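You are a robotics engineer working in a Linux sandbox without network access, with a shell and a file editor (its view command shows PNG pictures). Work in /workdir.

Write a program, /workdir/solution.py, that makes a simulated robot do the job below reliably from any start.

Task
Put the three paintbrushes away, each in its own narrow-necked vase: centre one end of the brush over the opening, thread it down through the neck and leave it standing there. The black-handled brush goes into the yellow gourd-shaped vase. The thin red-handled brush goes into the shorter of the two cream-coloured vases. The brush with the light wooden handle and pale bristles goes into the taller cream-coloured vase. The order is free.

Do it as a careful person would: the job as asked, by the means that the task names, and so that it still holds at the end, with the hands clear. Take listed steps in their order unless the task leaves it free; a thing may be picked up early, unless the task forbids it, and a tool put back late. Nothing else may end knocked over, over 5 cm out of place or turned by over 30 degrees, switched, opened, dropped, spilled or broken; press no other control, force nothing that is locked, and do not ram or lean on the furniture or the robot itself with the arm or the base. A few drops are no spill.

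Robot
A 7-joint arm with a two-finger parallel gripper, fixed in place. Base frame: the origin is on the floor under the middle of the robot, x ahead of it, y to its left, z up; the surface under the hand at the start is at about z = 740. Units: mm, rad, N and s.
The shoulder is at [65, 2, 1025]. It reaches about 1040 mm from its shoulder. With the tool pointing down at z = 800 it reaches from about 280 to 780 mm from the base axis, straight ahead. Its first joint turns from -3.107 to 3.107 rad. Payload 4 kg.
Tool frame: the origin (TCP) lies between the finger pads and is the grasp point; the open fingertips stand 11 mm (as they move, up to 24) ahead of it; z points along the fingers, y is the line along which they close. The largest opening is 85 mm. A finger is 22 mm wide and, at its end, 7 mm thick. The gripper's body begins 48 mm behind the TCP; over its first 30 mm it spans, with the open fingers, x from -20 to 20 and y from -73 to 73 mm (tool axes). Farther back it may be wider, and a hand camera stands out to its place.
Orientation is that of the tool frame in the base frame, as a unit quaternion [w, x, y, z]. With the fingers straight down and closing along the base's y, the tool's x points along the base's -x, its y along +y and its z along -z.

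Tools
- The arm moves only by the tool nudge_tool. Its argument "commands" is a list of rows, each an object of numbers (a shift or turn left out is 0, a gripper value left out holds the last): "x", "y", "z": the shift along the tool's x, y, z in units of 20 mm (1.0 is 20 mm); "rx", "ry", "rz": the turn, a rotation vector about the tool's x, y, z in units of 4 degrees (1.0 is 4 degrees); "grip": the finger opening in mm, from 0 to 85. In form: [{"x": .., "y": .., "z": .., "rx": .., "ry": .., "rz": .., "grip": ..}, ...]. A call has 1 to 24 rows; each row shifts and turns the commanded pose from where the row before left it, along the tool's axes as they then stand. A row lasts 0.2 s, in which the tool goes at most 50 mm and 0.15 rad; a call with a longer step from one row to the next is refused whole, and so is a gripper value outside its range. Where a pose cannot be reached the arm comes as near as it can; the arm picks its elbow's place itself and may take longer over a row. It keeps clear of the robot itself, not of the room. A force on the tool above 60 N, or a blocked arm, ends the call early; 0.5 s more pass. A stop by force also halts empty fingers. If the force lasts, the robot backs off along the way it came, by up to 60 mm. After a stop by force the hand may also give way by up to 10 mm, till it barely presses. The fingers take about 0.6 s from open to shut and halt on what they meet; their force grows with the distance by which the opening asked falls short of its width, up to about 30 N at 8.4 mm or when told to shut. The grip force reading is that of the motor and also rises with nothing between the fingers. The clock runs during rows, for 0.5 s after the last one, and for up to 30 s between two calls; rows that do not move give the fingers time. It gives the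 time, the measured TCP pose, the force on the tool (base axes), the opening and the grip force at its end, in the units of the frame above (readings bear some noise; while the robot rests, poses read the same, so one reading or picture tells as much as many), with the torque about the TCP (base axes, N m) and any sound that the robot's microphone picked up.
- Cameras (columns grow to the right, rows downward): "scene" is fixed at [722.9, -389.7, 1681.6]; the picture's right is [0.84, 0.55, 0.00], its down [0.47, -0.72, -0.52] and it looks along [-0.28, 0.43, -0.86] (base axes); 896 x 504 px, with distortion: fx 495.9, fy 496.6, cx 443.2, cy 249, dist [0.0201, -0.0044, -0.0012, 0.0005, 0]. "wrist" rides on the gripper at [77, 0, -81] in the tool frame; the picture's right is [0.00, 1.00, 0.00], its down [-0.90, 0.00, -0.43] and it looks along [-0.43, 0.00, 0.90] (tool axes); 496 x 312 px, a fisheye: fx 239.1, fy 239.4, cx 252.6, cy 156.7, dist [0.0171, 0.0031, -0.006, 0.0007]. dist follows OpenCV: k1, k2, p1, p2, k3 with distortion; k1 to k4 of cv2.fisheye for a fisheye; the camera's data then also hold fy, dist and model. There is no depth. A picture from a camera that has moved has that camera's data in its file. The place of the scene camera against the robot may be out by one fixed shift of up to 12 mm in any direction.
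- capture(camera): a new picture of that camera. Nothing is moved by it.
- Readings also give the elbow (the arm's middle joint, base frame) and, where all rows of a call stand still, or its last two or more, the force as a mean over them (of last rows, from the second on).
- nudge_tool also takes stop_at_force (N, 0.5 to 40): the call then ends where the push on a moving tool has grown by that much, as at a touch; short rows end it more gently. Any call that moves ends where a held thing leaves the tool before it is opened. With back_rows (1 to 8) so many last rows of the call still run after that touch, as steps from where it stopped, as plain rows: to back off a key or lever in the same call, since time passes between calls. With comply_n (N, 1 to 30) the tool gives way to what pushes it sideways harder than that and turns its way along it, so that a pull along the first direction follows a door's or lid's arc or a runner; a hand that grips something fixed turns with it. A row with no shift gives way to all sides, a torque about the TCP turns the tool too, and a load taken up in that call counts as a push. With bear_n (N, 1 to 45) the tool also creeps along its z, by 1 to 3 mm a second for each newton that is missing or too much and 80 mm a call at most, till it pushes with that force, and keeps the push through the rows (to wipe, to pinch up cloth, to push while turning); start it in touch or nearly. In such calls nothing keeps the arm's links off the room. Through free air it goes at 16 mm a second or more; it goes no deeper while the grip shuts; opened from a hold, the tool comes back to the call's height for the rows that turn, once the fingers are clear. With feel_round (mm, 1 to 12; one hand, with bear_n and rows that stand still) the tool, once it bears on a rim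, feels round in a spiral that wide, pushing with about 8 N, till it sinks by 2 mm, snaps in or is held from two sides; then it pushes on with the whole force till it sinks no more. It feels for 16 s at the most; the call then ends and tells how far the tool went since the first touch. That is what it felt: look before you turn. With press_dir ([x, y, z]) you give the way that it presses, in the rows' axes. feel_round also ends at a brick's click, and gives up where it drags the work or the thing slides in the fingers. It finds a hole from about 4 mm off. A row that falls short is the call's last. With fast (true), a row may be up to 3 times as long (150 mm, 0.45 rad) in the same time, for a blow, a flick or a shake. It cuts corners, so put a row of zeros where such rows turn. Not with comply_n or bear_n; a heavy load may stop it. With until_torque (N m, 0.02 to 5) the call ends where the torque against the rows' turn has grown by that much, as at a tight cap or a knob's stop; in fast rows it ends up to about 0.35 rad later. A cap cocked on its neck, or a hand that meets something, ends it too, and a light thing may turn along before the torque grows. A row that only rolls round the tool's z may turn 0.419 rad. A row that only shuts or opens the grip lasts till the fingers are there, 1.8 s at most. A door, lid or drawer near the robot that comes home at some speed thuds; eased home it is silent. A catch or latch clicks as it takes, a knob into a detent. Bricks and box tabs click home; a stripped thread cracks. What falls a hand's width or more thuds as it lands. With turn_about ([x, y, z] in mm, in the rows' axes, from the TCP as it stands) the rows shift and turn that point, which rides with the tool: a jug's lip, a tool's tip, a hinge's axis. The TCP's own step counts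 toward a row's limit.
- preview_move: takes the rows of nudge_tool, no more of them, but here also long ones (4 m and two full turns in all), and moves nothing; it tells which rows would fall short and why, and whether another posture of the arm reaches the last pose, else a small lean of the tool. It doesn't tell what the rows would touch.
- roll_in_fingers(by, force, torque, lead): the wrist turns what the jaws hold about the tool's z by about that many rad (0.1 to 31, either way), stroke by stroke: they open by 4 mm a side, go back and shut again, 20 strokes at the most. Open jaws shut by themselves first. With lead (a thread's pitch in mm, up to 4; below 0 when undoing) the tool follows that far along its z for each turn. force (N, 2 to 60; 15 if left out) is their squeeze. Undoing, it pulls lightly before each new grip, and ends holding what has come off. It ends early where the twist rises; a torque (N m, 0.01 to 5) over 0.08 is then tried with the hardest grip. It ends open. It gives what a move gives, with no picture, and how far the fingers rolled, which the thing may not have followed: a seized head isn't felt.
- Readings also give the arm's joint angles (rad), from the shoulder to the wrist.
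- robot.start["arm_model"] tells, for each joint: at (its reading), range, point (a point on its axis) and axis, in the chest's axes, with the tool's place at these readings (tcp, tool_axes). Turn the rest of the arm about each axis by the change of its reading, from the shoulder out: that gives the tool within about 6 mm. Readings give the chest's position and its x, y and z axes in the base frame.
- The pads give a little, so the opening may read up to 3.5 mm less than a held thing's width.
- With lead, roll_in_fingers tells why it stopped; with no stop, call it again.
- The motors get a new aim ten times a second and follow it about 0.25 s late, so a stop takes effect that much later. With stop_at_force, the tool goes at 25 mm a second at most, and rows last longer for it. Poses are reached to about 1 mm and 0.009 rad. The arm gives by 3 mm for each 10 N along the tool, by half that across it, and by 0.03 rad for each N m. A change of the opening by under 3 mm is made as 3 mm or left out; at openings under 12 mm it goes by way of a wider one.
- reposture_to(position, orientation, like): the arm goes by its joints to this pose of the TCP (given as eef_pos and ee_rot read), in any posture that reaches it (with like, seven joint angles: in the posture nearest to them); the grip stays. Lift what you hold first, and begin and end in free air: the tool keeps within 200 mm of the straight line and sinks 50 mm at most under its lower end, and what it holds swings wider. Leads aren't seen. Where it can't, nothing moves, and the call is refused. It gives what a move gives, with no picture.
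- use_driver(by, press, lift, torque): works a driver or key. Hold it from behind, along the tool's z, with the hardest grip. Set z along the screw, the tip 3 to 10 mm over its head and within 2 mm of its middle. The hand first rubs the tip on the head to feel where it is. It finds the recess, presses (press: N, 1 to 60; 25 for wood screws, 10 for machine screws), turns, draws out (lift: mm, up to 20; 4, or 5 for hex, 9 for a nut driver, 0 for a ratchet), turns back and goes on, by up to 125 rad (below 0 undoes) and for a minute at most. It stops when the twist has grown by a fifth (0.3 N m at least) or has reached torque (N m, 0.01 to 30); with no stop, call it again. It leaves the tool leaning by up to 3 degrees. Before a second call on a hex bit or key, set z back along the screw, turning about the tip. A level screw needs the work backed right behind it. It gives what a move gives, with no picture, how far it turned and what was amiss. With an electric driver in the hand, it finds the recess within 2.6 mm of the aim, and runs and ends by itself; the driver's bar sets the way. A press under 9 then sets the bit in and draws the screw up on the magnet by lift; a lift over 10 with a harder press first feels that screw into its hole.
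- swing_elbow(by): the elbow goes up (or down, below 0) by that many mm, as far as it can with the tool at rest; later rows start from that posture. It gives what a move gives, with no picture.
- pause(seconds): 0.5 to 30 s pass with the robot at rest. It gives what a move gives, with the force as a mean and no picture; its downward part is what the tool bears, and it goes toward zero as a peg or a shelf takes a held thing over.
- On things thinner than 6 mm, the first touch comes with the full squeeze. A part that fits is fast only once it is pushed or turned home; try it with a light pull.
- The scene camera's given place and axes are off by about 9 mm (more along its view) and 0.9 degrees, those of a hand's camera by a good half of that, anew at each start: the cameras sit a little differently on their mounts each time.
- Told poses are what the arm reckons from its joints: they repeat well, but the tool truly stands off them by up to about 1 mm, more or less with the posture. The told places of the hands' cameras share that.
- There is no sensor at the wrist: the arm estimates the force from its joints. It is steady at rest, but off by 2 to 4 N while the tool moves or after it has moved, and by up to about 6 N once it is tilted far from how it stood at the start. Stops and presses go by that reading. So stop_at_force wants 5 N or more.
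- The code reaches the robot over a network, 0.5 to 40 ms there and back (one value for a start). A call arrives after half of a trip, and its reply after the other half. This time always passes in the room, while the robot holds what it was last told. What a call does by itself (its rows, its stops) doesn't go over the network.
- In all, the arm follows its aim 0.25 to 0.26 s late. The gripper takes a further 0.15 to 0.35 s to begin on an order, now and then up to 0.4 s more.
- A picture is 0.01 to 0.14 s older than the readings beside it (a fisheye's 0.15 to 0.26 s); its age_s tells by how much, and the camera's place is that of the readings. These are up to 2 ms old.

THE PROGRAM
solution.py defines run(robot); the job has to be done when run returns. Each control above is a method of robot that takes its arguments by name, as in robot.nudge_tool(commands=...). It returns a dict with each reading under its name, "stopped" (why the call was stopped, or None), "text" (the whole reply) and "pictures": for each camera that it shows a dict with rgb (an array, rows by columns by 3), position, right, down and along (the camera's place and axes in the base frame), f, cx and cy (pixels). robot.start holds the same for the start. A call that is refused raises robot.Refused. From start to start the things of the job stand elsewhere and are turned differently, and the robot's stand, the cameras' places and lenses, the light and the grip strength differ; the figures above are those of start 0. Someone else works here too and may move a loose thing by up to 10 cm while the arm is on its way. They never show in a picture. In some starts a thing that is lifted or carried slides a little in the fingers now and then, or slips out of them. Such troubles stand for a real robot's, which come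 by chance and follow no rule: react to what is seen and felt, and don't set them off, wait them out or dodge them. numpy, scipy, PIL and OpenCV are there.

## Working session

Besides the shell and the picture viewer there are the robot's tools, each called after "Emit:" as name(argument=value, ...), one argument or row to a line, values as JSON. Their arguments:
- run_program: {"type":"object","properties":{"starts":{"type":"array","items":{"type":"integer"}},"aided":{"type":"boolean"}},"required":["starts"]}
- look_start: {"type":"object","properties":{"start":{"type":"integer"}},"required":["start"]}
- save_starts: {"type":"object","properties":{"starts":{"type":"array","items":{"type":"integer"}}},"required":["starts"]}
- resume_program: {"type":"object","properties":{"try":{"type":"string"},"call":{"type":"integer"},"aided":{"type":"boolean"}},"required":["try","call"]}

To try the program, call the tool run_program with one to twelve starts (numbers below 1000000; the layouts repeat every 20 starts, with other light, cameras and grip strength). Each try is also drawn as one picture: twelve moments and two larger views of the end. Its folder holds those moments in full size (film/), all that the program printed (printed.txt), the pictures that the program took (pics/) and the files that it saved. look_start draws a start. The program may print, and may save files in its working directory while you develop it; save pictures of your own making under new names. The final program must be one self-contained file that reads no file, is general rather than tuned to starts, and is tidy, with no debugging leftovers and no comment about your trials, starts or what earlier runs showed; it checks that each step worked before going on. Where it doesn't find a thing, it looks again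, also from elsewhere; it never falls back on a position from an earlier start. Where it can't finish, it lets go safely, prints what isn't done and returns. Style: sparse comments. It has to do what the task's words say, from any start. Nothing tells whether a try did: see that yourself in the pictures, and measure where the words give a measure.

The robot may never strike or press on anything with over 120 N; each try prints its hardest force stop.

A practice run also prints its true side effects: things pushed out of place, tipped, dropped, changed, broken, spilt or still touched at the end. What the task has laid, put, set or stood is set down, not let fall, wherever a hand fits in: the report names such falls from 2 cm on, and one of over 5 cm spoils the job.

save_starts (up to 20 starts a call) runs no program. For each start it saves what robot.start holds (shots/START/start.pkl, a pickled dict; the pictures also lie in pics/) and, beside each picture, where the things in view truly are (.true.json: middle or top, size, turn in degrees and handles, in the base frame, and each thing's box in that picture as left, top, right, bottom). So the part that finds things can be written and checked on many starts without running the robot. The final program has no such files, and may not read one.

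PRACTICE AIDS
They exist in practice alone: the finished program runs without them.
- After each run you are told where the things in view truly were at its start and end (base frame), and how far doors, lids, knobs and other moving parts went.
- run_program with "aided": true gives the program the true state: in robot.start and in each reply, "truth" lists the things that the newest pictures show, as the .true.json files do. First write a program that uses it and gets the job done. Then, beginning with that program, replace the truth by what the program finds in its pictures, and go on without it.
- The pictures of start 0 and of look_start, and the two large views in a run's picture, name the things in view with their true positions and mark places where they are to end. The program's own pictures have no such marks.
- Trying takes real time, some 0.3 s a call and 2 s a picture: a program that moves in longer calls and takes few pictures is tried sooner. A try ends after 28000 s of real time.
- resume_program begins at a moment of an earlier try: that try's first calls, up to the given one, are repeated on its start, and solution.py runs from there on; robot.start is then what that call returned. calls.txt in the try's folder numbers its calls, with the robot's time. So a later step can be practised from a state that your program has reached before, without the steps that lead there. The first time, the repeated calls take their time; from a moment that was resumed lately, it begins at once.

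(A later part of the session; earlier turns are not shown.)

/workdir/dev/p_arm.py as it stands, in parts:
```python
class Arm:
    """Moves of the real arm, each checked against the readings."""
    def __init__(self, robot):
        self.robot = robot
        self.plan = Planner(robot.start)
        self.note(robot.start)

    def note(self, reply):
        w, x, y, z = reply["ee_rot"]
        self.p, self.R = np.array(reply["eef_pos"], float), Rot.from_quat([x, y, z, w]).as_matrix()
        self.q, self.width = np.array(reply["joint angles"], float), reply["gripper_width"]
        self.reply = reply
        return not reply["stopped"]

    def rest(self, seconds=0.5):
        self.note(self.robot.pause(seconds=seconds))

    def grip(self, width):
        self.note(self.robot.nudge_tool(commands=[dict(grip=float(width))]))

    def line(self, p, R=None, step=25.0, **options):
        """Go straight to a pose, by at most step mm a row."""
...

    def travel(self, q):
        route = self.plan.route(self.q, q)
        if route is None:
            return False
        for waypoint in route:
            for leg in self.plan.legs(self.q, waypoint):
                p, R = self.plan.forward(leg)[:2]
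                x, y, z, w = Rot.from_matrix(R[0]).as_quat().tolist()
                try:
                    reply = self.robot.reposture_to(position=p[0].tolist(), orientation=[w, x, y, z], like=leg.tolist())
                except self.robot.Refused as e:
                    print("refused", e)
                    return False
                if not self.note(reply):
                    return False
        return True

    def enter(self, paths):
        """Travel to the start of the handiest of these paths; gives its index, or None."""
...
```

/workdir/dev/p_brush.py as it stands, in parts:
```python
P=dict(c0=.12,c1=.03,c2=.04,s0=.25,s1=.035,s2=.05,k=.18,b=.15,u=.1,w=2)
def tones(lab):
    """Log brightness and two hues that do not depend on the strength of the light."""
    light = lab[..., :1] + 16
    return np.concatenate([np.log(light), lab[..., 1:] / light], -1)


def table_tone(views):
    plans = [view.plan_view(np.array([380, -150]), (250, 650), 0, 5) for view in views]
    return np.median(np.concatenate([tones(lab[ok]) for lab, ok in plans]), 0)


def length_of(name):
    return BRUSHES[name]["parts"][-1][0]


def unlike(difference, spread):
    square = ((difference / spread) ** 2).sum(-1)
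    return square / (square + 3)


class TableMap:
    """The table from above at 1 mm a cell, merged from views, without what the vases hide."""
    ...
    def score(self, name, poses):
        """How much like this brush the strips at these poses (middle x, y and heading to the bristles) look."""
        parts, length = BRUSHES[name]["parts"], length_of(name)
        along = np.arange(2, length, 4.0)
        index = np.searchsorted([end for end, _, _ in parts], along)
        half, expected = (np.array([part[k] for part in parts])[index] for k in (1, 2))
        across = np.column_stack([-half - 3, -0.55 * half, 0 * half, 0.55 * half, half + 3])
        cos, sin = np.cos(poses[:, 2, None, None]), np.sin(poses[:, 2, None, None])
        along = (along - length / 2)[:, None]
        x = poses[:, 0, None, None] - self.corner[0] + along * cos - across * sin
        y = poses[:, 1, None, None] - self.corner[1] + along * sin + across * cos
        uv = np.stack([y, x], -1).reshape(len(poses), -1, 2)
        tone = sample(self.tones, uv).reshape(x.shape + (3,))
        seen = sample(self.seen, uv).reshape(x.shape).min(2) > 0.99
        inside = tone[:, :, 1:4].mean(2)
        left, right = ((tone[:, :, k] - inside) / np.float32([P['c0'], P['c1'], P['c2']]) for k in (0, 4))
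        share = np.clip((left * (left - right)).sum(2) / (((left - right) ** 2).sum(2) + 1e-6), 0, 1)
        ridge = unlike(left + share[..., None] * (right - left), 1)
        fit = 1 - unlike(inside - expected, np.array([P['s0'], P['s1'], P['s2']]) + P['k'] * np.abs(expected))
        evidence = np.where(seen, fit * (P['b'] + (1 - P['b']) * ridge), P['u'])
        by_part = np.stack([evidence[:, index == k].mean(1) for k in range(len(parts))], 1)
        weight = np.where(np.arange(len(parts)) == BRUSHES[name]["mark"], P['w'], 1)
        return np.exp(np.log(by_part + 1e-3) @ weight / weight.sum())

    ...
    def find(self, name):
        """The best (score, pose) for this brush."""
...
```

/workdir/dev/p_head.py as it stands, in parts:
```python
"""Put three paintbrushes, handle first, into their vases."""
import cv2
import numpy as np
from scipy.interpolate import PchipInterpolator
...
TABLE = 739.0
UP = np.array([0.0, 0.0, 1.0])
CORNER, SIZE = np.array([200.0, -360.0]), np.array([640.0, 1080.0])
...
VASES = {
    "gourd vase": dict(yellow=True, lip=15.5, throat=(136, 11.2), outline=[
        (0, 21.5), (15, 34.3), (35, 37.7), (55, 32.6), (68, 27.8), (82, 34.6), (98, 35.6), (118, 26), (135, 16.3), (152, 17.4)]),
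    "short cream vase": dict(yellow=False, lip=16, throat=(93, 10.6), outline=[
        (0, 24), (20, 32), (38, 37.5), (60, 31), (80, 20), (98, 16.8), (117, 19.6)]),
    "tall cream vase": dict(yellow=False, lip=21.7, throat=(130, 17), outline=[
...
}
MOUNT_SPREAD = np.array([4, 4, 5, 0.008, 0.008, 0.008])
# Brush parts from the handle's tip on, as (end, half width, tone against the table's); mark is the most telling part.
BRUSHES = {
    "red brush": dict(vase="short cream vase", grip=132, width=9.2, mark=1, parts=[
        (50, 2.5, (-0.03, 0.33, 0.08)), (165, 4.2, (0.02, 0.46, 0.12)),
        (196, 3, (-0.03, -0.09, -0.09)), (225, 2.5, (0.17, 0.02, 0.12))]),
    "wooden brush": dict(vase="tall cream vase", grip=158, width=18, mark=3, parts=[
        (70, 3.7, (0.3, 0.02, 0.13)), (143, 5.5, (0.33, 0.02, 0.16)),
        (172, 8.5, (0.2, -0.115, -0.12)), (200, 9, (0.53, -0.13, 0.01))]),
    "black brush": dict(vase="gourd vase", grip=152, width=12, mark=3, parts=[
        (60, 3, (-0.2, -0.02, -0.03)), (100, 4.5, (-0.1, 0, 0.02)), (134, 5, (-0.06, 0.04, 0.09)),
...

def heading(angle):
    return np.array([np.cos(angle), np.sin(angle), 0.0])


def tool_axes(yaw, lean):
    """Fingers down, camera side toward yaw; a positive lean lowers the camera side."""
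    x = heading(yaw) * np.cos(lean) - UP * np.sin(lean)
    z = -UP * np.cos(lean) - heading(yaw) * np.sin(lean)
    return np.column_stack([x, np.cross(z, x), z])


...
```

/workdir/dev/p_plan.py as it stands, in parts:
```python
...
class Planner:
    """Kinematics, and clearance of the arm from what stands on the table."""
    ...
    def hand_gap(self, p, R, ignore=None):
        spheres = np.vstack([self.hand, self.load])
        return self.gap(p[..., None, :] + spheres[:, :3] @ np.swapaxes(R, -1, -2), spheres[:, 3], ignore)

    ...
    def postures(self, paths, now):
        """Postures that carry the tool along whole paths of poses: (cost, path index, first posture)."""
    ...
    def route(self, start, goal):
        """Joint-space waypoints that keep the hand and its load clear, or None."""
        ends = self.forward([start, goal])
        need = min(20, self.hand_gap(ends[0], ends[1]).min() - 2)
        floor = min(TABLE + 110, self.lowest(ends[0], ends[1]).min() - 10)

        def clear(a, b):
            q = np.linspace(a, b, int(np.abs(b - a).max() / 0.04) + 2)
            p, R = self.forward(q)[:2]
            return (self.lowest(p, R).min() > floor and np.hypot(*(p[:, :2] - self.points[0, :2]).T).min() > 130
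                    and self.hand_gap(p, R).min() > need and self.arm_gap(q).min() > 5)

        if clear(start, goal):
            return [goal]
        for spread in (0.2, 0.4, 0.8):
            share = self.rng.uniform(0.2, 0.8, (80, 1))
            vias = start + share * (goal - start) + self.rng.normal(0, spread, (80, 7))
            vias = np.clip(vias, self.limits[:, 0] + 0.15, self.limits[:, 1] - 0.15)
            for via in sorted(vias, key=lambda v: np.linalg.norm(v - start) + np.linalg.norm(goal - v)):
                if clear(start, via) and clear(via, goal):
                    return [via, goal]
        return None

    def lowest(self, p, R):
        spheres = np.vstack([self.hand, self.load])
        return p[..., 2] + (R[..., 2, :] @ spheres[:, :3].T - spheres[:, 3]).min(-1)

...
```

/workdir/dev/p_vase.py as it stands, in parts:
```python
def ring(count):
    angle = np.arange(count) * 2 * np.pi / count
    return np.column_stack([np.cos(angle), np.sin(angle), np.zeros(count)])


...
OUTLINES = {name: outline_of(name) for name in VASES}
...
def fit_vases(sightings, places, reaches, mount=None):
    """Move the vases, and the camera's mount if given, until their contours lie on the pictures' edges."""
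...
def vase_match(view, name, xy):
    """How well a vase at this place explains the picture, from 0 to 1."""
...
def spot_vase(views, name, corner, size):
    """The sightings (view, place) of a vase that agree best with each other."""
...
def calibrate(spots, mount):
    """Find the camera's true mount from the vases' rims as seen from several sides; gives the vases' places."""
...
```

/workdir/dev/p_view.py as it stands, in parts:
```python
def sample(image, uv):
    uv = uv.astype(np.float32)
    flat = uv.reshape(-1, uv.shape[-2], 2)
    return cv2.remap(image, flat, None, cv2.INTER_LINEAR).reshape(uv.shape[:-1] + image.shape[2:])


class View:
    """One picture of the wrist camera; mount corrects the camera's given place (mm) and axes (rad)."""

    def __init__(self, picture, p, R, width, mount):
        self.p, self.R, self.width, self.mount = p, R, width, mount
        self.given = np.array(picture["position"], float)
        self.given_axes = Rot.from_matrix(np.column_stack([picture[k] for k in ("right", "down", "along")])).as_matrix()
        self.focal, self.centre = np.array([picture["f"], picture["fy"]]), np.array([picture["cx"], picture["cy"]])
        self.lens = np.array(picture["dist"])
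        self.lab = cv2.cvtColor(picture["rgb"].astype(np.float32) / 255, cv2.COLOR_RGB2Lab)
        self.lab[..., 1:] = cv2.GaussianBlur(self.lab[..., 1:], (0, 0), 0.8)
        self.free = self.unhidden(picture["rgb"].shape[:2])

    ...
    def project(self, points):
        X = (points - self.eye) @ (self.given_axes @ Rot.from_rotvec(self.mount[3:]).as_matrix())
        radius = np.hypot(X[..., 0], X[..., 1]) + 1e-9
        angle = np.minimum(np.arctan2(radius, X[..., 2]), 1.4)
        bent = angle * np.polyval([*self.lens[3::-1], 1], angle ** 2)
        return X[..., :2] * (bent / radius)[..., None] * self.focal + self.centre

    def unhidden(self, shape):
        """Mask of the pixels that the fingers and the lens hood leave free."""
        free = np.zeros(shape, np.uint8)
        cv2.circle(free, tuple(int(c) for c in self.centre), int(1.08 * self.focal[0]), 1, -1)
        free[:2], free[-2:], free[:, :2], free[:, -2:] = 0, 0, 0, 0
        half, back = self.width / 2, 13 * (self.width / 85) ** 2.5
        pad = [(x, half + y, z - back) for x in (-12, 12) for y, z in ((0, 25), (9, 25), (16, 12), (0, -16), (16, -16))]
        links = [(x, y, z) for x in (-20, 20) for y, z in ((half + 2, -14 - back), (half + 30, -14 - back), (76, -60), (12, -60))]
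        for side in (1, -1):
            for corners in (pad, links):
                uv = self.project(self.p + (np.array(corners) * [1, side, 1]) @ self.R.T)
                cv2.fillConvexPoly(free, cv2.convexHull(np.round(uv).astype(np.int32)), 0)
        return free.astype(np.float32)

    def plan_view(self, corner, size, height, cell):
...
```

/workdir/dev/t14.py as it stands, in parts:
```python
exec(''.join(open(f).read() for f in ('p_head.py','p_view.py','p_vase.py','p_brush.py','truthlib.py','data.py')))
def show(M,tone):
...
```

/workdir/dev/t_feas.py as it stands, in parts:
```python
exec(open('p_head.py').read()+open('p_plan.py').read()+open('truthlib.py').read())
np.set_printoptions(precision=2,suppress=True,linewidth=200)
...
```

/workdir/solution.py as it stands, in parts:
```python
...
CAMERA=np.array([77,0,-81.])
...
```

```bash
cd /workdir/dev; python - <<'EOF'
s=open('p_head.py').read()
s=s.replace('import cv2\n','from collections import namedtuple\n\nimport cv2\n',1)
s=s.replace('''def heading(angle)''','''# Distance from the handle's tip, camera toward the bristles (1) or the tip (-1), and the tool's lean.
Grasp = namedtuple("Grasp", "along side lean")


class Setback(Exception):
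    """A step did not work out."""


def heading(angle)''')
open('p_head.py','w').write(s)

s=open('p_plan.py').read()
s=s.replace("floor = min(TABLE + 110,","floor = min(TABLE + 170,")
open('p_plan.py','w').write(s)

s=open('p_arm.py').read()
s=s.replace('''        self.plan = Planner(robot.start)
''','''        self.plan = Planner(robot.start)
        self.holding = False
''')
s=s.replace('''        self.reply = reply
''','''        if self.holding and self.width < 3:
            self.holding = False
            raise Setback("it slipped out of the fingers")
''')
s=s.replace('''Refused as e:
                    print("refused", e)
''','''Refused:
''')
s=s.replace('''    def travel(self, q):''','''    def lower(self, p, step, force):
        """Go down to p or till the tool meets something twice at one height; true if it got there."""
        met = None
        for _ in range(4):
            if self.line(p, step=step, stop_at_force=force):
                return True
            if met is not None and met - self.p[2] < 2:
                break
            met = self.p[2]
            self.line(self.p + 3 * UP)
        return False

    def travel(self, q):''')
open('p_arm.py','w').write(s)

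s=open('p_view.py').read()
s=s.replace("def __init__(self, picture, p, R, width, mount):","def __init__(self, picture, p, R, width, mount, held=()):")
s=s.replace('self.unhidden(picture["rgb"].shape[:2])','self.unhidden(picture["rgb"].shape[:2], held)')
s=s.replace("def unhidden(self, shape):","def unhidden(self, shape, held):").replace("that the fingers and the lens hood leave free","that the fingers, what they hold and the lens hood leave free")
s=s.replace('''        return free.astype(np.float32)
''','''        for *centre, radius in held:
            centre = self.p + self.R @ centre
            size = self.focal[0] * (radius + 1) / np.linalg.norm(centre - self.eye)
            cv2.circle(free, tuple(int(round(c)) for c in self.project(centre)), int(size + 1), 0, -1)
        return free.astype(np.float32)
''')
open('p_view.py','w').write(s)

s=open('p_brush.py').read()
s=s.replace('''        evidence = np.where(seen, fit * (P['b'] + (1 - P['b']) * ridge), P['u'])
        by_part = np.stack([evidence[:, index == k].mean(1) for k in range(len(parts))], 1)
''','''        member = index[:, None] == np.arange(len(parts))
        by_part = ((seen * fit * (P['b'] + (1 - P['b']) * ridge)) @ member + P['u']) / (seen @ member.astype(float) + 1)
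''')
open('p_brush.py','w').write(s)
EOF
cat > p_hold.py <<'EOF'


def hand_pose(name, pose, grasp):
    """Where the tool stands when its shut fingers touch the table round a brush that lies at pose."""
    R = tool_axes(pose[2] + (np.pi if grasp.side < 0 else 0), grasp.lean)
    p = [*pose[:2], 0] + heading(pose[2]) * (grasp.along - length_of(name) / 2) - R @ [5 * np.sign(grasp.lean), 0, 21]
    p[2] = TABLE + 11 * abs(np.sin(grasp.lean)) + 24 * np.cos(grasp.lean)
    return p, R


def look_pose(target, height, yaw, side=0.0):
    """The tool's pose that puts the camera this high over a target, beside it by side times as much."""
    R = tool_axes(yaw, -0.3)
    return target + height * (UP - side * R[:, 1]) - R @ CAMERA, R


class Held:
    """A brush in the fingers: the pinched point of its axis and the way to its tip, in the tool's frame."""

    def __init__(self, name, pose, grasp, p, R):
        self.name, self.grasp = name, grasp
        self.pinch = ([*pose[:2], TABLE + 7] + heading(pose[2]) * (grasp.along - length_of(name) / 2) - p) @ R * [1, 0, 1]
        way = -(heading(pose[2]) + 0.03 * UP) @ R * [1, 0, 1]
        self.way = way / np.linalg.norm(way)

    def spheres(self, spare=0.0):
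        """Spheres that cover the brush, grown by spare times their distance from the fingers."""
        ends, halves, _ = zip(*BRUSHES[self.name]["parts"])
        along = np.arange(0, ends[-1], 4.0)
        out = self.grasp.along - along
        return np.column_stack([self.pinch + out[:, None] * self.way, np.take(halves, np.searchsorted(ends, along)) + spare * abs(out)])

    def upright(self, tip, yaw):
        """The tool's pose in which the brush hangs straight down with its tip at this point."""
        forward = np.cross([0, 1, 0], self.way)
        forward /= np.linalg.norm(forward)
        R = np.column_stack([-UP, heading(yaw), np.cross(-UP, heading(yaw))]) @ [self.way, forward, np.cross(self.way, forward)]
        return tip + UP * self.grasp.along - R @ self.pinch, R

    def find_tip(self, views):
        """The way to the tip, from pictures in which only what lies behind the handle changes: (score, way)."""
        stack = np.array([cv2.GaussianBlur(tones(view.lab), (0, 0), 0.6) for view in views])
        change = unlike(np.ptp(stack, axis=0), np.array([0.12, 0.05, 0.06])).astype(np.float32)
        angle, skew = (a.ravel() for a in np.meshgrid(self.grasp.lean + np.radians(np.arange(-6, 32, 0.5)), np.arange(-0.03, 0.031, 0.005)))
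        ways = np.column_stack([-np.cos(angle), skew, np.sin(angle)])

        def mean_change(along, across):
            points = self.pinch + (self.grasp.along - along)[:, None] * ways[:, None] + np.multiply.outer(across, [0, 1, 0])
            return sample(change, views[-1].project(views[-1].p + points @ views[-1].R.T)).mean(1)

        along = np.arange(2, 50, 3.0)
        flank = 4.5 + 0.04 * along
        inside = mean_change(along, 0 * along)
        beside = (mean_change(along, flank) + mean_change(along, -flank)) / 2
        beyond = mean_change(-4 - along / 2, 0 * along)
        score = (beside + beyond) / 2 - inside - 100 * skew ** 2
        self.dbg = change
        return score.max(), ways[score.argmax()] / np.linalg.norm(ways[score.argmax()])
EOF
cat > p_job.py <<'EOF'


class Job:
    def __init__(self, robot):
        self.arm = Arm(robot)
        self.plan = self.arm.plan
        self.mount = np.zeros(6)
        self.vases, self.lying, self.filled = {}, {}, set()
        self.tone = self.map = self.held = self.first_views = None

    def picture(self):
        arm = self.arm
        arm.rest()
        picture = arm.robot.capture(camera="wrist")["pictures"]["wrist"]
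        return View(picture, arm.p, arm.R, arm.width, self.mount, self.held.spheres() if self.held else ())

    def look(self, xy, height, yaws, side=0.0):
        """A picture from over a point of the table, or None if the hand cannot get there."""
        poses = [look_pose(np.array([*xy, TABLE]), height, yaw, side) for yaw in yaws]
        if self.arm.enter([[pose] for pose in poses if self.plan.hand_gap(*pose) > 15]) is None:
            return None
        return self.picture()

    def survey(self, stations):
        views = {(x, y): self.look((x, y), 450, yaw + np.array([0, 0.3, -0.3])) for x, y, yaw in stations}
        return {station: view for station, view in views.items() if view}

    def note_vase(self, name, xy):
        outline = OUTLINES[name]
        if name in self.filled:
            top, end = outline[-1, 0], next(length_of(b) for b in BRUSHES if BRUSHES[b]["vase"] == name) + 10
            outline = np.vstack([outline, [(h, 20 + (h - top) / 4) for h in np.arange(top + 4, end, 4)]])
        self.vases[name], self.plan.obstacles[name] = xy, (xy, outline)

    def get_bearings(self):
        """Find the vases, the camera's true mount and the brushes."""
        self.first_views = {}
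        for stations in (STATIONS, OTHER_STATIONS):
            self.first_views.update(self.survey(stations))
            views = list(self.first_views.values())
            for _ in range(2):
                spots = {name: spots for name in VASES if (spots := spot_vase(views, name, CORNER, SIZE))}
                for name, xy in (calibrate(spots, self.mount) if spots else {}).items():
                    if sum((vase_match(view, name, xy) or 0) > 0.45 for view in views) >= 2:
                        self.note_vase(name, xy)
            if len(self.vases) == len(VASES):
                break
        self.tone = table_tone(views)
        self.find_brushes(views)

    def find_brushes(self, views):
        self.map = TableMap(views, CORNER, SIZE, self.tone, self.plan.obstacles)
        found = {name: self.map.find(name) for name in BRUSHES}
        self.lying = {name: pose for name, (score, pose) in found.items() if score > BRUSHES[name]["least"]}

    def sight(self, name, views, xy):
        """The brush's pose in these close views, within a hand's move of xy, or None."""
        score, pose = TableMap(views, xy - 230, (460, 460), self.tone, self.plan.obstacles).find(name)
        return pose if score > BRUSHES[name]["least"] else None

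    def seek_brush(self, name, xy):
        """Look for a brush near xy, then all over the table, then from other sides."""
        self.arm.grip(85)
        self.lying.pop(name, None)
        if xy is not None:
            views = [self.look(xy + [0, y], 330, np.arange(8) * np.pi / 4) for y in (-50, 50)]
            pose = self.sight(name, [view for view in views if view], xy) if any(views) else None
            if pose is not None:
                self.lying[name] = pose
        for stations in (STATIONS, OTHER_STATIONS):
            if name not in self.lying:
                self.find_brushes(list(self.survey(stations).values()))
        return name in self.lying

    def seek_vase(self, name):
        """Find a vase again that is not where it was."""
        xy, views = self.vases[name], []
        for side in (0.4, -0.4, 0.2, -0.2):
            views += filter(None, [self.look(xy, 470, np.arange(8) * np.pi / 4, side)])
            spots = spot_vase(views, name, xy - 160, np.array([320, 320]))
            if len(spots) >= 2:
                place = fit_vases([(view, name) for view, _ in spots], {name: spots[0][1]}, (4, 3, 2))[name]
                if max(vase_match(view, name, place) or 0 for view, _ in spots) > 0.45:
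                    return self.note_vase(name, place)
        raise Setback(f"the {name} was not found")

    def pick_paths(self, name, pose, grasps, margin):
        """The grasps that keep the hand clear, each with its path down to the table."""
        options = []
        for grasp in grasps:
            p, R = hand_pose(name, pose, grasp)
            path = [(p + UP * height, R) for height in (130, 190, 90, 60, 30, 0)]
            if min(self.plan.hand_gap(*step) for step in path) > margin:
                options.append((grasp, path))
        return options

    def hover(self, name, choices):
        """Go over the brush, ready for one of the first kind of grasps that can be made; gives it, or None."""
        for grasps, margin in choices:
            options = self.pick_paths(name, self.lying[name], grasps, margin)
            index = self.arm.enter([path for _, path in options])
            if index is not None:
                return options[index][0]
        return None

    def pick(self, name, grasp):
        """Take up the brush over which the hand hovers."""
        arm, width = self.arm, BRUSHES[name]["width"]
        pose = self.sight(name, [self.picture()], self.lying[name][:2])
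        if not near(pose, self.lying[name], 12):
            raise Setback("it is not where it was")
        p, R = hand_pose(name, pose, grasp)
        arm.grip(width + 18)
        if not arm.line(p + UP * 25, R):
            raise Setback("the hand did not get down to it")
        arm.line(p + UP * 5, R, step=4, stop_at_force=8)
        touched = not arm.lower(p - UP * 3, 0.8, 6)
        if arm.p[2] > p[2] + 3:
            raise Setback("the fingers met something above the table")
        arm.line(arm.p + UP * 1.2 if touched else p)
        if not near(self.sight(name, [self.picture()], pose[:2]), pose, 10):
            raise Setback("it was moved")
        held = Held(name, pose, grasp, arm.p, arm.R)
        arm.grip(0)
        if not 4 < arm.width < width + 3:
            arm.grip(max(arm.width + 8, width + 18))
            raise Setback("the fingers did not shut on it")
        self.held, arm.holding, self.plan.load = held, True, held.spheres(0.12)
        arm.line(arm.p + UP * 20, step=8)
        arm.line(p + UP * 190, R)

    def let_go(self, width):
        self.held, self.arm.holding, self.plan.load = None, False, np.zeros((0, 4))
        self.arm.grip(width)

    def free_spots(self, name):
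        """Poses on bare table, the roomiest first."""
        room = self.map.room()
        for other, pose in self.lying.items():
            if other != name:
                room = np.minimum(room, self.map.distance(pose[:2], heading(pose[2])[:2] * length_of(other) / 2))
        poses = np.array([(x, y, yaw) for x in range(440, 620, 30) for y in range(-100, 440, 30) for yaw in np.arange(12) * np.pi / 6])
        ways = np.column_stack([np.cos(poses[:, 2]), np.sin(poses[:, 2])])
        points = poses[:, None, :2] + np.linspace(-0.5, 0.5, 21)[:, None] * length_of(name) * ways[:, None]
        least = sample(room, (points - CORNER)[..., ::-1]).min(1)
        return [poses[i] for i in np.argsort(-least) if least[i] > 15]

    def lay_down(self):
        """Lay the held brush where it can be taken by its head."""
        arm, name, grasp = self.arm, self.held.name, self.held.grasp
        load, self.plan.load, options = self.plan.load, np.zeros((0, 4)), []
        for pose in self.free_spots(name):
            again = self.pick_paths(name, pose, head_grasps(name)[:1], 25)
            down = self.pick_paths(name, pose, [grasp], 25) if again else []
            if down and self.plan.postures([again[0][1]], arm.q):
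                options.append((pose, down[0][1][1:]))
                if len(options) == 12:
                    break
        self.plan.load = load
        index = arm.enter([path for _, path in options])
        if index is None:
            p, R = hand_pose(name, self.lying[name], grasp)
            if arm.enter([[(p + UP * height, R) for height in (190, 90, 0)]]) is None:
                raise Setback("no place to lay it down was reached")
        else:
            self.lying[name], (p, R) = options[index][0], options[index][1][-1]
        arm.line(p + UP * 30, R)
        arm.lower(p + UP * 1.5, 2, 8)
        self.let_go(arm.width + 14)
        arm.line(arm.p + UP * 130)

    def line_up(self, vase):
        """Go over the vase with the brush upright and see how it hangs; gives the hand's yaw, or None to do so again."""
        arm, held = self.arm, self.held
        mouth = np.array([*self.vases[vase], TABLE + OUTLINES[vase][-1, 0]])
        options = []
        for yaw in np.radians(np.arange(0, 360, 15)):
            sweep = [held.upright(mouth + 35 * UP - back * heading(yaw), yaw) for back in SWEEP]
            down = [held.upright(mouth - depth * UP, yaw) for depth in np.linspace(0, self.depth(vase), 4)]
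            p, R = down[-1]
            away = [(p - 50 * R[:, 2] + height * UP, R) for height in (20, 150)]
            if min(self.plan.hand_gap(*step, vase) for step in sweep + down + away[1:]) > 8:
                options.append((yaw, sweep + down + away))
        index = arm.enter([path for _, path in options])
        if index is None:
            raise Setback(f"the hand cannot get over the {vase}")
        yaw, path = options[index]
        views = []
        for step in path[:len(SWEEP)]:
            arm.line(*step)
            views.append(self.picture())
        place = find_mouth(views, vase, self.vases[vase])
        if place is None:
            self.seek_vase(vase)
            return None
        self.note_vase(vase, place)
        score, way = held.find_tip(views)
        if score < 0.2:
            raise Setback("its tip was not seen")
        swung, held.way = np.linalg.norm(way - held.way), way
        self.plan.load = held.spheres(0.12)
        return yaw if swung < 0.06 else None

    def depth(self, vase):
        """How far under the rim the tip goes: to the floor, or till the fingers are just over the rim."""
        return min(OUTLINES[vase][-1, 0] - 6, self.held.grasp.along - 20)

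    def thread(self, vase):
        arm, held = self.arm, self.held
        for _ in range(5):
            yaw = self.line_up(vase)
            if yaw is not None:
                break
        else:
            raise Setback("it could not be lined up")
        mouth = np.array([*self.vases[vase], TABLE + OUTLINES[vase][-1, 0]])
        over, R = held.upright(mouth + 30 * UP, yaw)
        goal = held.upright(mouth - self.depth(vase) * UP, yaw)[0]
        arm.line(over, R)
        arm.line(over, R)
        for share in (0.35, 0.7, 1):
            if not arm.lower(over + share * (goal - over), 5, 8):
                break
        if arm.p[2] > goal[2] + 22:
            arm.line(over, R, step=10)
            raise Setback("it did not go down the neck")
        arm.holding = False
        arm.grip(arm.width + 8)
        self.let_go(60)
        self.filled.add(vase)
        self.note_vase(vase, self.vases[vase])
        arm.line(arm.p - 50 * R[:, 2] + 20 * UP, step=10)
        arm.line(arm.p + 130 * UP)

    def rise(self):
        low = self.plan.lowest(self.arm.p, self.arm.R)
        if low < TABLE + 130:
            self.arm.line(self.arm.p + UP * (TABLE + 130 - low), step=15)

    def put_away(self, name):
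        """Try till the brush is in its vase or cannot be found."""
        vase, failed, where = BRUSHES[name]["vase"], 0, None
        for _ in range(10):
            try:
                if self.held is None:
                    if name not in self.lying and not self.seek_brush(name, where):
                        return
                    self.arm.grip(60)
                    direct = [([grasp], 8) for grasp in head_grasps(name)] if failed % 4 != 3 else []
                    grasp = self.hover(name, direct + [(grasps, margin) for grasps in other_grasps(name) for margin in (20, 6)])
                    if grasp is None:
                        raise Setback("the hand cannot get at it")
                    self.pick(name, grasp)
                if self.held.grasp in head_grasps(name) and failed % 4 != 2:
                    return self.thread(vase)
                self.lay_down()
                failed = 0
            except Setback as setback:
                print(f"{name}: {setback}")
                failed += 1
                if not self.arm.holding:
                    where = self.arm.p[:2] if self.held or name not in self.lying else self.lying[name][:2]
                    self.held, self.plan.load = None, np.zeros((0, 4))
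                    self.lying.pop(name, None)
                self.rise()

    def crowding(self, name):
        if name not in self.lying:
            return np.inf
        return self.plan.hand_gap(*hand_pose(name, self.lying[name], head_grasps(name)[0]))

    def work(self):
        """Do the job; gives the brushes that are not in their vases."""
        self.get_bearings()
        left = list(BRUSHES)
        for _ in range(3):
            for name in sorted(left, key=self.crowding):
                if BRUSHES[name]["vase"] in self.vases:
                    self.put_away(name)
                    if self.held:
                        self.lay_down()
            self.arm.grip(85)
            views = self.survey(STATIONS)
            pairs = [(self.first_views[station], view) for station, view in views.items() if station in self.first_views]
            self.filled = {vase for vase, xy in self.vases.items() if mouth_change(pairs, vase, xy) > 0.1}
            left = [name for name in BRUSHES if BRUSHES[name]["vase"] not in self.filled]
            if not left:
                break
            for vase, xy in self.vases.items():
                self.note_vase(vase, xy)
            self.find_brushes(list(views.values()))
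        return left


def near(pose, other, distance):
    return pose is not None and np.linalg.norm(pose[:2] - other[:2]) < distance and np.cos(pose[2] - other[2]) > 0.99


def head_grasps(name):
    """Grasps from which the brush can be threaded, the best first."""
    return [Grasp(BRUSHES[name]["grip"], 1, np.radians(lean)) for lean in (22, 17, 28)]


def other_grasps(name):
    """Sets of grasps that serve to move the brush, those near its balance point first."""
    return [[Grasp(length_of(name) * share, side, np.radians(lean)) for share in shares for side in (1, -1) for lean in leans]
            for shares in ((0.6,), (0.5, 0.7), (0.35, 0.78)) for leans in ((0, 12, -12), (25, -25))]


def run(robot):
    job = Job(robot)
    try:
        left = job.work()
    except (Setback, robot.Refused) as trouble:
        print(f"Stopped: {trouble}")
        left = [name for name in BRUSHES if BRUSHES[name]["vase"] not in job.filled]
    for name in left:
        print(f"Not done: the {name} is not in the {BRUSHES[name]['vase']}.")
EOF
python - <<'EOF'
s=open('/workdir/dev/p_head.py').read()
s=s.replace('''MOUNT_SPREAD''','''CAMERA = np.array([77.0, 0.0, -81.0])
STATIONS = [(490, y, np.pi) for y in (-80, 170, 420)] + [(570, y, 0) for y in (420, 170, -80)]
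OTHER_STATIONS = [(640, y, -np.pi / 2) for y in (-160, 60, 300)] + [(420, y, np.pi / 2) for y in (500, 260, -20)]
SWEEP = (70, 40, 10, -20)
MOUNT_SPREAD''',1)
s=s.replace("width=9.2, mark=1,","width=9.2, mark=1, least=0.25,").replace("width=18, mark=3,","width=18, mark=3, least=0.25,").replace("width=12, mark=3,","width=12, mark=3, least=0.25,")
open('/workdir/dev/p_head.py','w').write(s)
s=open('/workdir/dev/p_vase.py').read()
s+='''

def find_mouth(views, name, xy):
    """The place of a vase whose mouth shows between the fingers near xy, or None."""
    height, radius = VASES[name]["throat"]
    top, rim = VASES[name]["outline"][-1]
    shifts = np.array([(x, y, 0) for x in range(-12, 13) for y in range(-12, 13)])
    centres = (shifts + [*xy, TABLE])[:, None]
    means = []
    for points in (np.vstack([ring(16) * radius * share for share in (0.4, 0.75)]) + height * UP, ring(32) * (rim - 1) + top * UP):
        total, count = 0, 1e-6
        for view in views:
            uv = view.project(centres + points)
            free = sample(view.free, uv) > 0.99
            total, count = total + (np.log(sample(view.lab, uv)[..., 0] + 16) * free).sum(1), count + free.sum(1)
        means.append(total / count)
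    contrast = means[1] - means[0]
    find_mouth.dbg = contrast.max(), shifts[contrast.argmax()]
    return xy


def mouth_change(pairs, name, xy):
    """The share of a vase's mouth that looks different in pairs of earlier and later views."""
    top, rim = VASES[name]["outline"][-1]
    points = np.vstack([ring(40) * radius for radius in np.arange(4, rim + 1, 2)]) + [*xy, TABLE + top]
    shares = []
    for pair in pairs:
        uvs = [view.project(points) for view in pair]
        if min(sample(view.free, uv).min() for view, uv in zip(pair, uvs)) > 0.99:
            before, after = (tones(sample(view.lab, uv)) for view, uv in zip(pair, uvs))
            change = after - before - np.median(after - before, 0)
            shares.append(np.mean(unlike(change, np.array([0.15, 0.05, 0.06])) > 0.5))
    mouth_change.dbg = shares
    return np.median(shares) if shares else 0.0
'''
open('/workdir/dev/p_vase.py','w').write(s)
s=open('/workdir/dev/p_brush.py').read()
s+='''
    def room(self):
        """Distance from the nearest thing or edge, within the stretch of table in front of the robot."""
        fine = cv2.GaussianBlur(self.tones, (0, 0), 2)
        bare = (unlike(fine - cv2.GaussianBlur(self.tones, (0, 0), 8), np.array([0.08, 0.02, 0.03])) < 0.35) & (self.seen > 0)
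        x, y = self.cells()
        bare &= (x > 375) & (x < 720) & (y > -190) & (y < 520)
        return cv2.distanceTransform(bare.astype(np.uint8), cv2.DIST_L2, 5)

    def cells(self):
        return np.indices(self.seen.shape) + self.corner[:, None, None]

    def distance(self, middle, half):
        """Distance of each cell from the line between middle - half and middle + half."""
        offset = np.moveaxis(self.cells(), 0, -1) - middle
        return np.linalg.norm(offset - np.clip(offset @ half / (half @ half), -1, 1)[..., None] * half, axis=-1).astype(np.float32)
'''
open('/workdir/dev/p_brush.py','w').write(s)
EOF
cat > dbg.py <<'EOF'


import pickle, sys, traceback
NAMES={"black engobe brush":"black brush","slip brush":"wooden brush","art brush":"red brush","gourd vase":"gourd vase","bone-dry bud vase":"short cream vase","oatmeal glazed vase":"tall cream vase"}
np.set_printoptions(precision=1,suppress=True,linewidth=200)
_f=open("notes.txt","w"); _print=print; G=dict(t=0,T={},log=[],job=None)
def note(*a): _f.write("%6.1f "%G['t']+" ".join(map(str,a))+"\n"); _f.flush()
def print(*a): note("PRINT",*a); _print("%.0f"%G['t'],*a)
def _err(n,p):
    t=G['T'].get(n)
    if t is None or p is None: return p
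    if n in VASES: return p-t['centre'][:2]
    a=np.radians(t['yaw']); d=p[:2]-t['centre'][:2]; return np.array([d@heading(a)[:2],d@heading(a+np.pi/2)[:2],(np.degrees(p[2]-a)+180)%360-180])
class Spy:
    def __init__(s,r): s.r=r; s.start=r.start; s.Refused=r.Refused; s.see(r.start)
    def see(s,o):
        G['t']=o.get('time_s',G['t']); j=G['job']
        for t in o.get('truth',[]):
            n=NAMES.get(t['name'])
            if n:
                if n in G['T'] and np.abs(np.array(t['centre'])-G['T'][n]['centre']).max()>2.5 and not(j and j.held and j.held.name==n): note("moved",n,G['T'][n]['centre'],t['centre'],t['yaw'],t['tilt'])
                G['T'][n]=t
        if o.get('stopped'): note("stop",o['stopped'][:110],o.get('eef_pos'),o.get('contact_force'))
        G['last']=o
        return o
    def __getattr__(s,k):
        def f(**kw):
            try: return s.see(getattr(s.r,k)(**kw))
            except s.Refused as e: note("refused",k,str(e)[:150]); raise
        return f
def wrap(owner,name,after):
    f=owner[name] if isinstance(owner,dict) else getattr(owner,name)
    def g(*a,**k):
        r=f(*a,**k); after(r,*a,**k); return r
    if isinstance(owner,dict): owner[name]=g
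    else: setattr(owner,name,g)
def _pic(v,j):
    st=[f.name for f in traceback.extract_stack() if f.name in vars(Job)]
    pic=dict(G['last']['pictures']['wrist']); pic['rgb']=cv2.imencode('.png',pic['rgb'])[1]
    h=j.held
    G['log'].append(dict(tag='/'.join(st),pic=pic,p=v.p,R=v.R,width=v.width,truth=dict(G['T']),time=G['t'],mount=j.mount.copy(),tone=j.tone,vases=dict(j.vases),filled=set(j.filled),lying=dict(j.lying),name=G.get('name'),held=h and dict(name=h.name,grasp=tuple(h.grasp),pinch=h.pinch,way=h.way)))
wrap(Job,'picture',_pic)
wrap(Job,'note_vase',lambda r,j,n,xy:note("vase",n,xy,_err(n,xy)))
wrap(Job,'get_bearings',lambda r,j:note("mount",j.mount*[1,1,1,57,57,57],len(j.first_views)))
wrap(TableMap,'find',lambda r,m,n:note("find",n,m.seen.shape,"%.2f"%r[0],_err(n,r[1]),"next %.2f"%max([s for s,p in m.dbg if np.linalg.norm(p[:2]-r[1][:2])>40],default=0)))
wrap(Job,'hover',lambda r,j,n,c:note("hover",n,r and (r.along,r.side,round(np.degrees(r.lean))),j.arm.q))
wrap(Job,'pick',lambda r,j,n,g:note("picked",n,j.arm.width))
wrap(Job,'lay_down',lambda r,j:note("laid",j.lying))
def _tip(r,h,views):
    t=G['T'].get(h.name); v=views[-1]; s=''
    if t:
        c=(np.array(t['centre'])-v.p)@v.R; s=f"centre err {c-(h.pinch+r[1]*(h.grasp.along-length_of(h.name)/2))} tilt {t['tilt']}"
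    note("tip %.2f"%r[0],"angle %.1f was %.1f skew %.3f"%(np.degrees(np.arcsin(r[1][2])),np.degrees(np.arcsin(h.way[2])),r[1][1]),s)
wrap(Held,'find_tip',_tip)
wrap(globals(),'find_mouth',lambda r,v,n,xy:note("mouth",n,getattr(find_mouth,'dbg',''),r if r is None else r-xy))
wrap(globals(),'mouth_change',lambda r,p,n,xy:note("change",n,"%.2f"%r,np.array(getattr(mouth_change,'dbg',[]))*100))
wrap(Arm,'lower',lambda r,a,p,s,f:note("lower",r,a.p-p))
_pa=Job.put_away
def _put(j,n):
    G['name']=n; note("=====",n); _pa(j,n); t=G['T']
    if n in t: note("end",n,np.array(t[n]['centre'])-t[BRUSHES[n]['vase']]['centre'],t[n]['tilt'])
Job.put_away=_put
wrap(Job,'__init__',lambda r,j,robot:G.update(job=j))
_run=run
def run(robot):
    try: _run(Spy(robot))
    except Exception: note(traceback.format_exc()); raise
    finally: pickle.dump(G['log'],open('log2.pkl','wb'))
EOF
cat > build.sh <<'EOF'
#!/bin/bash
cd /workdir/dev
cat p_head.py p_plan.py p_arm.py p_view.py p_vase.py p_brush.py p_hold.py p_job.py > all.py
if [ "$1" = final ]; then cp all.py ../solution.py; else cat all.py dbg.py > ../solution.py; fi
python -m py_compile ../solution.py && wc -l all.py
EOF
chmod +x build.sh; ./build.sh
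```

```text
996 all.py
```

Emit:
run_program(
  starts=[0,1,2,3],
  aided=true,
)

```text
start 0: the program ran to its end; ended at 1325 s after 993 calls; force stops 0; side effects: none; picture: runs/006_start0/film.png
truly, at the start (base frame, mm): black engobe brush middle [479.0, 369.0, 746.0], turned 70.0 degrees; gourd vase middle [633.0, 104.0, 815.0], turned -32.0 degrees; slatted pine stand middle [2077.0, -815.0, 617.0], turned -90.0 degrees; art brush middle [693.0, -97.0, 744.0], turned 43.0 degrees; bone-dry bud vase middle [528.0, -152.0, 797.0], turned 154.0 degrees; slip brush middle [566.0, 394.0, 746.0], turned 85.0 degrees; oatmeal glazed vase middle [663.0, 259.0, 815.0], turned 86.0 degrees
truly, at the end (base frame, mm): black engobe brush middle [634.0, 106.0, 839.0], turned 64.0 degrees; gourd vase middle [633.0, 104.0, 815.0], turned -32.0 degrees; art brush middle [693.0, -97.0, 744.0], turned 43.0 degrees; bone-dry bud vase middle [528.0, -152.0, 797.0], turned 154.0 degrees; slip brush middle [566.0, 394.0, 746.0], turned 85.0 degrees; oatmeal glazed vase middle [663.0, 259.0, 815.0], turned 86.0 degrees
38 red brush: it was moved
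66 red brush: it was moved
90 red brush: it was moved
113 red brush: it was moved
141 red brush: it was moved
168 red brush: it was moved
192 red brush: it was moved
215 red brush: it was moved
238 red brush: it was moved
266 red brush: it was moved
270 wooden brush: the hand cannot get at it
288 wooden brush: the hand cannot get at it
303 wooden brush: the hand cannot get at it
316 wooden brush: the hand cannot get at it
331 wooden brush: the hand cannot get at it
346 wooden brush: the hand cannot get at it
361 wooden brush: the hand cannot get at it
376 wooden brush: the hand cannot get at it
391 wooden brush: the hand cannot get at it
404 wooden brush: the hand cannot get at it
540 red brush: it was moved
566 red brush: it was moved
594 red brush: it was moved
622 red brush: it was moved
646 red brush: it was moved
674 red brush: it was moved
698 red brush: it was moved
723 red brush: it was moved
750 red brush: it was moved
779 red brush: it was moved
783 wooden brush: the hand cannot get at it
801 wooden brush: the hand cannot get at it
815 wooden brush: the hand cannot get at it
830 wooden brush: the hand cannot get at it
844 wooden brush: the hand cannot get at it
859 wooden brush: the hand cannot get at it
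874 wooden brush: the hand cannot get at it
890 wooden brush: the hand cannot get at it
905 wooden brush: the hand cannot get at it
920 wooden brush: the hand cannot get at it
952 red brush: it was moved
978 red brush: it was moved
1002 red brush: it was moved
1030 red brush: it was moved
1053 red brush: it was moved
1077 red brush: it was moved
1101 red brush: it was moved
1125 red brush: it was moved
1150 red brush: it was moved
1177 red brush: it was moved
1180 wooden brush: the hand cannot get at it
1198 wooden brush: the hand cannot get at it
1212 wooden brush: the hand cannot get at it
1226 wooden brush: the hand cannot get at it
1240 wooden brush: the hand cannot get at it
1256 wooden brush: the hand cannot get at it
1270 wooden brush: the hand cannot get at it
1285 wooden brush: the hand cannot get at it
1299 wooden brush: the hand cannot get at it
1313 wooden brush: the hand cannot get at it
1324 Not done: the red brush is not in the short cream vase.
1324 Not done: the wooden brush is not in the tall cream vase.

start 1: the program ran to its end; ended at 414 s after 285 calls; force stops 0; side effects: none; picture: runs/006_start1/film.png
truly, at the start (base frame, mm): black engobe brush middle [455.0, 180.0, 746.0], turned 3.0 degrees; gourd vase middle [705.0, -5.0, 815.0], turned -154.0 degrees; slatted pine stand middle [2027.0, -815.0, 617.0], turned -90.0 degrees; art brush middle [488.0, 40.0, 744.0], turned 45.0 degrees; bone-dry bud vase middle [388.0, -152.0, 797.0], turned 88.0 degrees; slip brush middle [486.0, 576.0, 746.0], turned 127.0 degrees; oatmeal glazed vase middle [707.0, 274.0, 815.0], turned -145.0 degrees
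truly, at the end (base frame, mm): black engobe brush middle [707.0, -9.0, 841.0], turned -69.0 degrees; gourd vase middle [705.0, -5.0, 815.0], turned -154.0 degrees; art brush middle [397.0, -157.0, 855.0], turned -28.0 degrees; bone-dry bud vase middle [388.0, -152.0, 797.0], turned 88.0 degrees; slip brush middle [705.0, 284.0, 847.0], turned 93.0 degrees; oatmeal glazed vase middle [707.0, 274.0, 815.0], turned -145.0 degrees
137 red brush: its tip was not seen
146 red brush: its tip was not seen
414 Not done: the red brush is not in the short cream vase.

start 2: the program ran to its end; ended at 727 s after 500 calls; force stops 0; side effects: fine brush on the floor; fine brush was dropped, not set down; picture: runs/006_start2/film.png
truly, at the start (base frame, mm): black engobe brush middle [473.0, 279.0, 746.0], turned -168.0 degrees; gourd vase middle [566.0, 181.0, 815.0], turned -46.0 degrees; slatted pine stand middle [2027.0, -865.0, 617.0], turned -90.0 degrees; art brush middle [341.0, -98.0, 744.0], turned -86.0 degrees; bone-dry bud vase middle [642.0, -209.0, 797.0], turned 121.0 degrees; slip brush middle [496.0, 449.0, 746.0], turned -128.0 degrees; oatmeal glazed vase middle [518.0, 66.0, 815.0], turned 172.0 degrees
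truly, at the end (base frame, mm): black engobe brush middle [566.0, 185.0, 840.0], turned 87.0 degrees; gourd vase middle [566.0, 181.0, 815.0], turned -46.0 degrees; bone-dry bud vase middle [643.0, -211.0, 797.0], turned 116.0 degrees; slip brush middle [525.0, 59.0, 846.0], turned -59.0 degrees; oatmeal glazed vase middle [518.0, 66.0, 815.0], turned 172.0 degrees
96 wooden brush: it was moved
128 wooden brush: it was moved
160 wooden brush: it was moved
230 wooden brush: it was moved
259 wooden brush: it was moved
287 wooden brush: it was moved
348 wooden brush: it was moved
376 wooden brush: it was moved
444 red brush: it did not go down the neck
477 red brush: it slipped out of the fingers
557 wooden brush: it was moved
586 wooden brush: it was moved
614 wooden brush: it was moved

start 3: the program ran to its end; ended at 276 s after 209 calls; force stops 0; side effects: none; picture: runs/006_start3/film.png
truly, at the start (base frame, mm): black engobe brush middle [424.0, 97.0, 746.0], turned 166.0 degrees; gourd vase middle [633.0, 26.0, 815.0], turned 32.0 degrees; slatted pine stand middle [1977.0, -815.0, 617.0], turned -90.0 degrees; art brush middle [428.0, -67.0, 744.0], turned -70.0 degrees; bone-dry bud vase middle [613.0, -174.0, 797.0], turned 134.0 degrees; slip brush middle [453.0, 272.0, 746.0], turned 124.0 degrees; oatmeal glazed vase middle [590.0, 195.0, 815.0], turned 152.0 degrees
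truly, at the end (base frame, mm): black engobe brush middle [637.0, 28.0, 840.0], turned 59.0 degrees; gourd vase middle [633.0, 26.0, 815.0], turned 32.0 degrees; art brush middle [634.0, -106.0, 744.0], turned -69.0 degrees; bone-dry bud vase middle [615.0, -192.0, 797.0], turned 131.0 degrees; slip brush middle [594.0, 201.0, 845.0], turned 88.0 degrees; oatmeal glazed vase middle [590.0, 195.0, 815.0], turned 152.0 degrees; slip jar middle [829.0, 33.0, 806.0], turned -92.0 degrees
190 black brush: it slipped out of the fingers
```

```bash
cd /workdir/runs; head -22 006_start0/notes.txt | cut -c1-200; echo ...; grep -v "find\|vase \[" 006_start1/notes.txt | cut -c1-190 | head -70
```

```text
  16.8 vase gourd vase [631.4 103.9] [-1.6 -0.1]
  16.8 vase short cream vase [ 526.7 -151.6] [-1.3  0.4]
  16.8 vase tall cream vase [662.  258.6] [-1.  -0.4]
  16.8 vase gourd vase [635.1 105. ] [2.1 1. ]
  16.8 vase short cream vase [ 529.7 -151.7] [1.7 0.3]
  16.8 vase tall cream vase [665.2 260.2] [2.2 1.2]
  16.8 find red brush (641, 1081) 0.41 [-2.6  1.6 -0.4] next 0.28
  16.8 find wooden brush (641, 1081) 0.42 [ 203.7 -123.7    3.7] next 0.34
  16.8 find black brush (641, 1081) 0.36 [1.5 2.  0.3] next 0.31
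  16.8 mount [ -0.8 -14.2  -3.3  -0.8  -0.2  -0.3] 3
  16.8 ===== red brush
  27.6 hover red brush (135.0, -1, 12) [-0.1  0.8  0.1  1.1 -0.3  1.1 -2.1]
  28.7 find red brush (461, 461) 0.37 [-7.9 -1.5 -1.3] next 0.34
  35.9 lower True [-0.3 -0.5  3.5]
  37.7 find red brush (461, 461) 0.31 [-90.6   1.7 177.9] next 0.28
  37.7 PRINT red brush: it was moved
  48.3 find red brush (461, 461) 0.58 [ 1.  -2.6 -0.7] next 0.28
  52.6 hover red brush (135.0, -1, 12) [-0.2  0.9  0.   1.  -0.2  1.1 -2.1]
  53.6 find red brush (461, 461) 0.36 [-0.9 -4.1  0.1] next 0.33
  61.2 stop stopped in row 10: the force on the tool changed by as much as was asked; the commanded pose now lies on the r [712.3, -85.5, 765.5] [0.5, 0.1, 2.1]
  64.4 stop stopped in row 8: the force on the tool changed by as much as was asked; the commanded pose now lies on the ro [711.7, -84.8, 765.3] [-0.5, -0.5, 2.1]
  64.4 lower False [-0.3  0.   3.5]
...
  38.3 mount [ 6.3 -0.2  2.1 -0.   0.6  0.4] 8
  38.3 ===== black brush
  52.2 hover black brush (152, 1, 22) [ 0.3  0.8  0.   1.1 -0.1  1.6 -0.2]
  60.6 lower True [ 0.3 -0.3  2.8]
  67.1 picked black brush 12.3
  81.8 mouth gourd vase (np.float64(1.3342648274850184), array([0, 2, 0])) [0. 0.]
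  81.8 tip 0.57 angle 22.0 was 23.5 skew 0.015 centre err [ 2.1 -0.   1.1] tilt 87
  86.5 lower True [-0.1  0.1 -0.6]
  89.4 lower True [ 0.4 -0.4  0.6]
  91.9 lower True [ 0.5  0.  -0.8]
  97.8 end black brush [ 2. -4. 26.] 86
  97.8 ===== red brush
 106.3 hover red brush (132, 1, 22) [ 0.2  0.7 -0.1  1.4  0.3  1.4  0.4]
 114.8 lower True [-0.3  0.2  3.2]
 121.8 picked red brush 9.2
 136.9 mouth short cream vase (np.float64(3.2871203456372893), array([ 12, -12,   0])) [0. 0.]
 136.9 tip 0.07 angle 36.5 was 23.5 skew -0.015 centre err [ 1.2 -0.3 -3.3] tilt 88
 136.9 PRINT red brush: its tip was not seen
 146.3 mouth short cream vase (np.float64(3.2805774545708424), array([ 11, -11,   0])) [0. 0.]
 146.3 tip 0.09 angle 42.0 was 23.5 skew -0.020 centre err [-0.9  0.3 -5.1] tilt 88
 146.3 PRINT red brush: its tip was not seen
 159.0 lower True [-0.3  0.  -0.2]
 161.8 laid {'red brush': array([530. , 260. ,   2.6]), 'wooden brush': array([485. , 578. ,   2.2]), 'black brush': array([455.7, 177.3,   0.1])}
 163.8 hover red brush (132, 1, 22) [ 0.6  0.6 -0.3  1.6  0.7  0.9  1.4]
 172.3 lower True [-0.   0.1  2.9]
 178.6 picked red brush 9.2
 193.4 mouth short cream vase (np.float64(3.294263747260672), array([ 12, -12,   0])) [0. 0.]
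 193.4 tip 0.27 angle 23.0 was 23.8 skew 0.030 centre err [-0.4 -0.7  2.7] tilt 88
 197.7 lower True [-0.6  0.4 -0.8]
 200.2 lower True [-0.4 -0.  -0.6]
 202.6 lower True [-0.4 -0.7  2.8]
 205.4 moved red brush [391.0, -151.0, 859.0] [397.0, -157.0, 855.0] -28.0 90
 209.1 end red brush [ 9. -5. 58.] 90
 209.1 ===== wooden brush
 217.2 hover wooden brush (120.0, 1, -25) [ 0.8  1.1 -0.1  0.5 -0.4  1.4  1.5]
 225.3 lower True [ 0.6 -0.4  2.5]
 231.6 picked wooden brush 11.2
 240.2 lower True [ 1.1 -0.7  0.3]
 243.1 laid {'red brush': array([530. , 260. ,   2.6]), 'wooden brush': array([530. , 350. ,   2.6]), 'black brush': array([455.7, 177.3,   0.1])}
 248.4 hover wooden brush (158, 1, 22) [1.  0.7 0.1 1.4 0.4 1.  1.5]
 256.9 lower True [-0.  -0.2  2.4]
 263.5 picked wooden brush 18.0
 276.9 mouth tall cream vase (np.float64(1.3235318984616775), array([0, 0, 0])) [0. 0.]
 276.9 tip 0.62 angle 21.5 was 24.0 skew -0.005 centre err [-0.6  0.7  2.7] tilt 87
 281.6 lower True [-1.3  0.   0. ]
 284.5 lower True [ 0.5 -0.6 -1.1]
 287.0 lower True [-0.8  0.6  0.2]
 292.9 end wooden brush [-2. 10. 32.] 85
 309.7 change short cream vase 0.00 []
 309.7 change tall cream vase 0.49 [39.5 58.2]
 309.7 change gourd vase 0.59 [59.1]
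 309.7 ===== red brush
 345.1 end red brush [ 9. -5. 58.] 90
 362.0 change short cream vase 0.00 []
 362.0 change tall cream vase 0.49 [37.3 61.4]
 362.0 change gourd vase 0.59 [59.1]
 362.0 ===== red brush
 397.6 end red brush [ 9. -5. 58.] 90
 414.3 change short cream vase 0.00 []
 414.3 change tall cream vase 0.47 [36.1 57. ]
 414.3 change gourd vase 0.45 [44.7]
 414.3 PRINT Not done: the red brush is not in the short cream vase.
```

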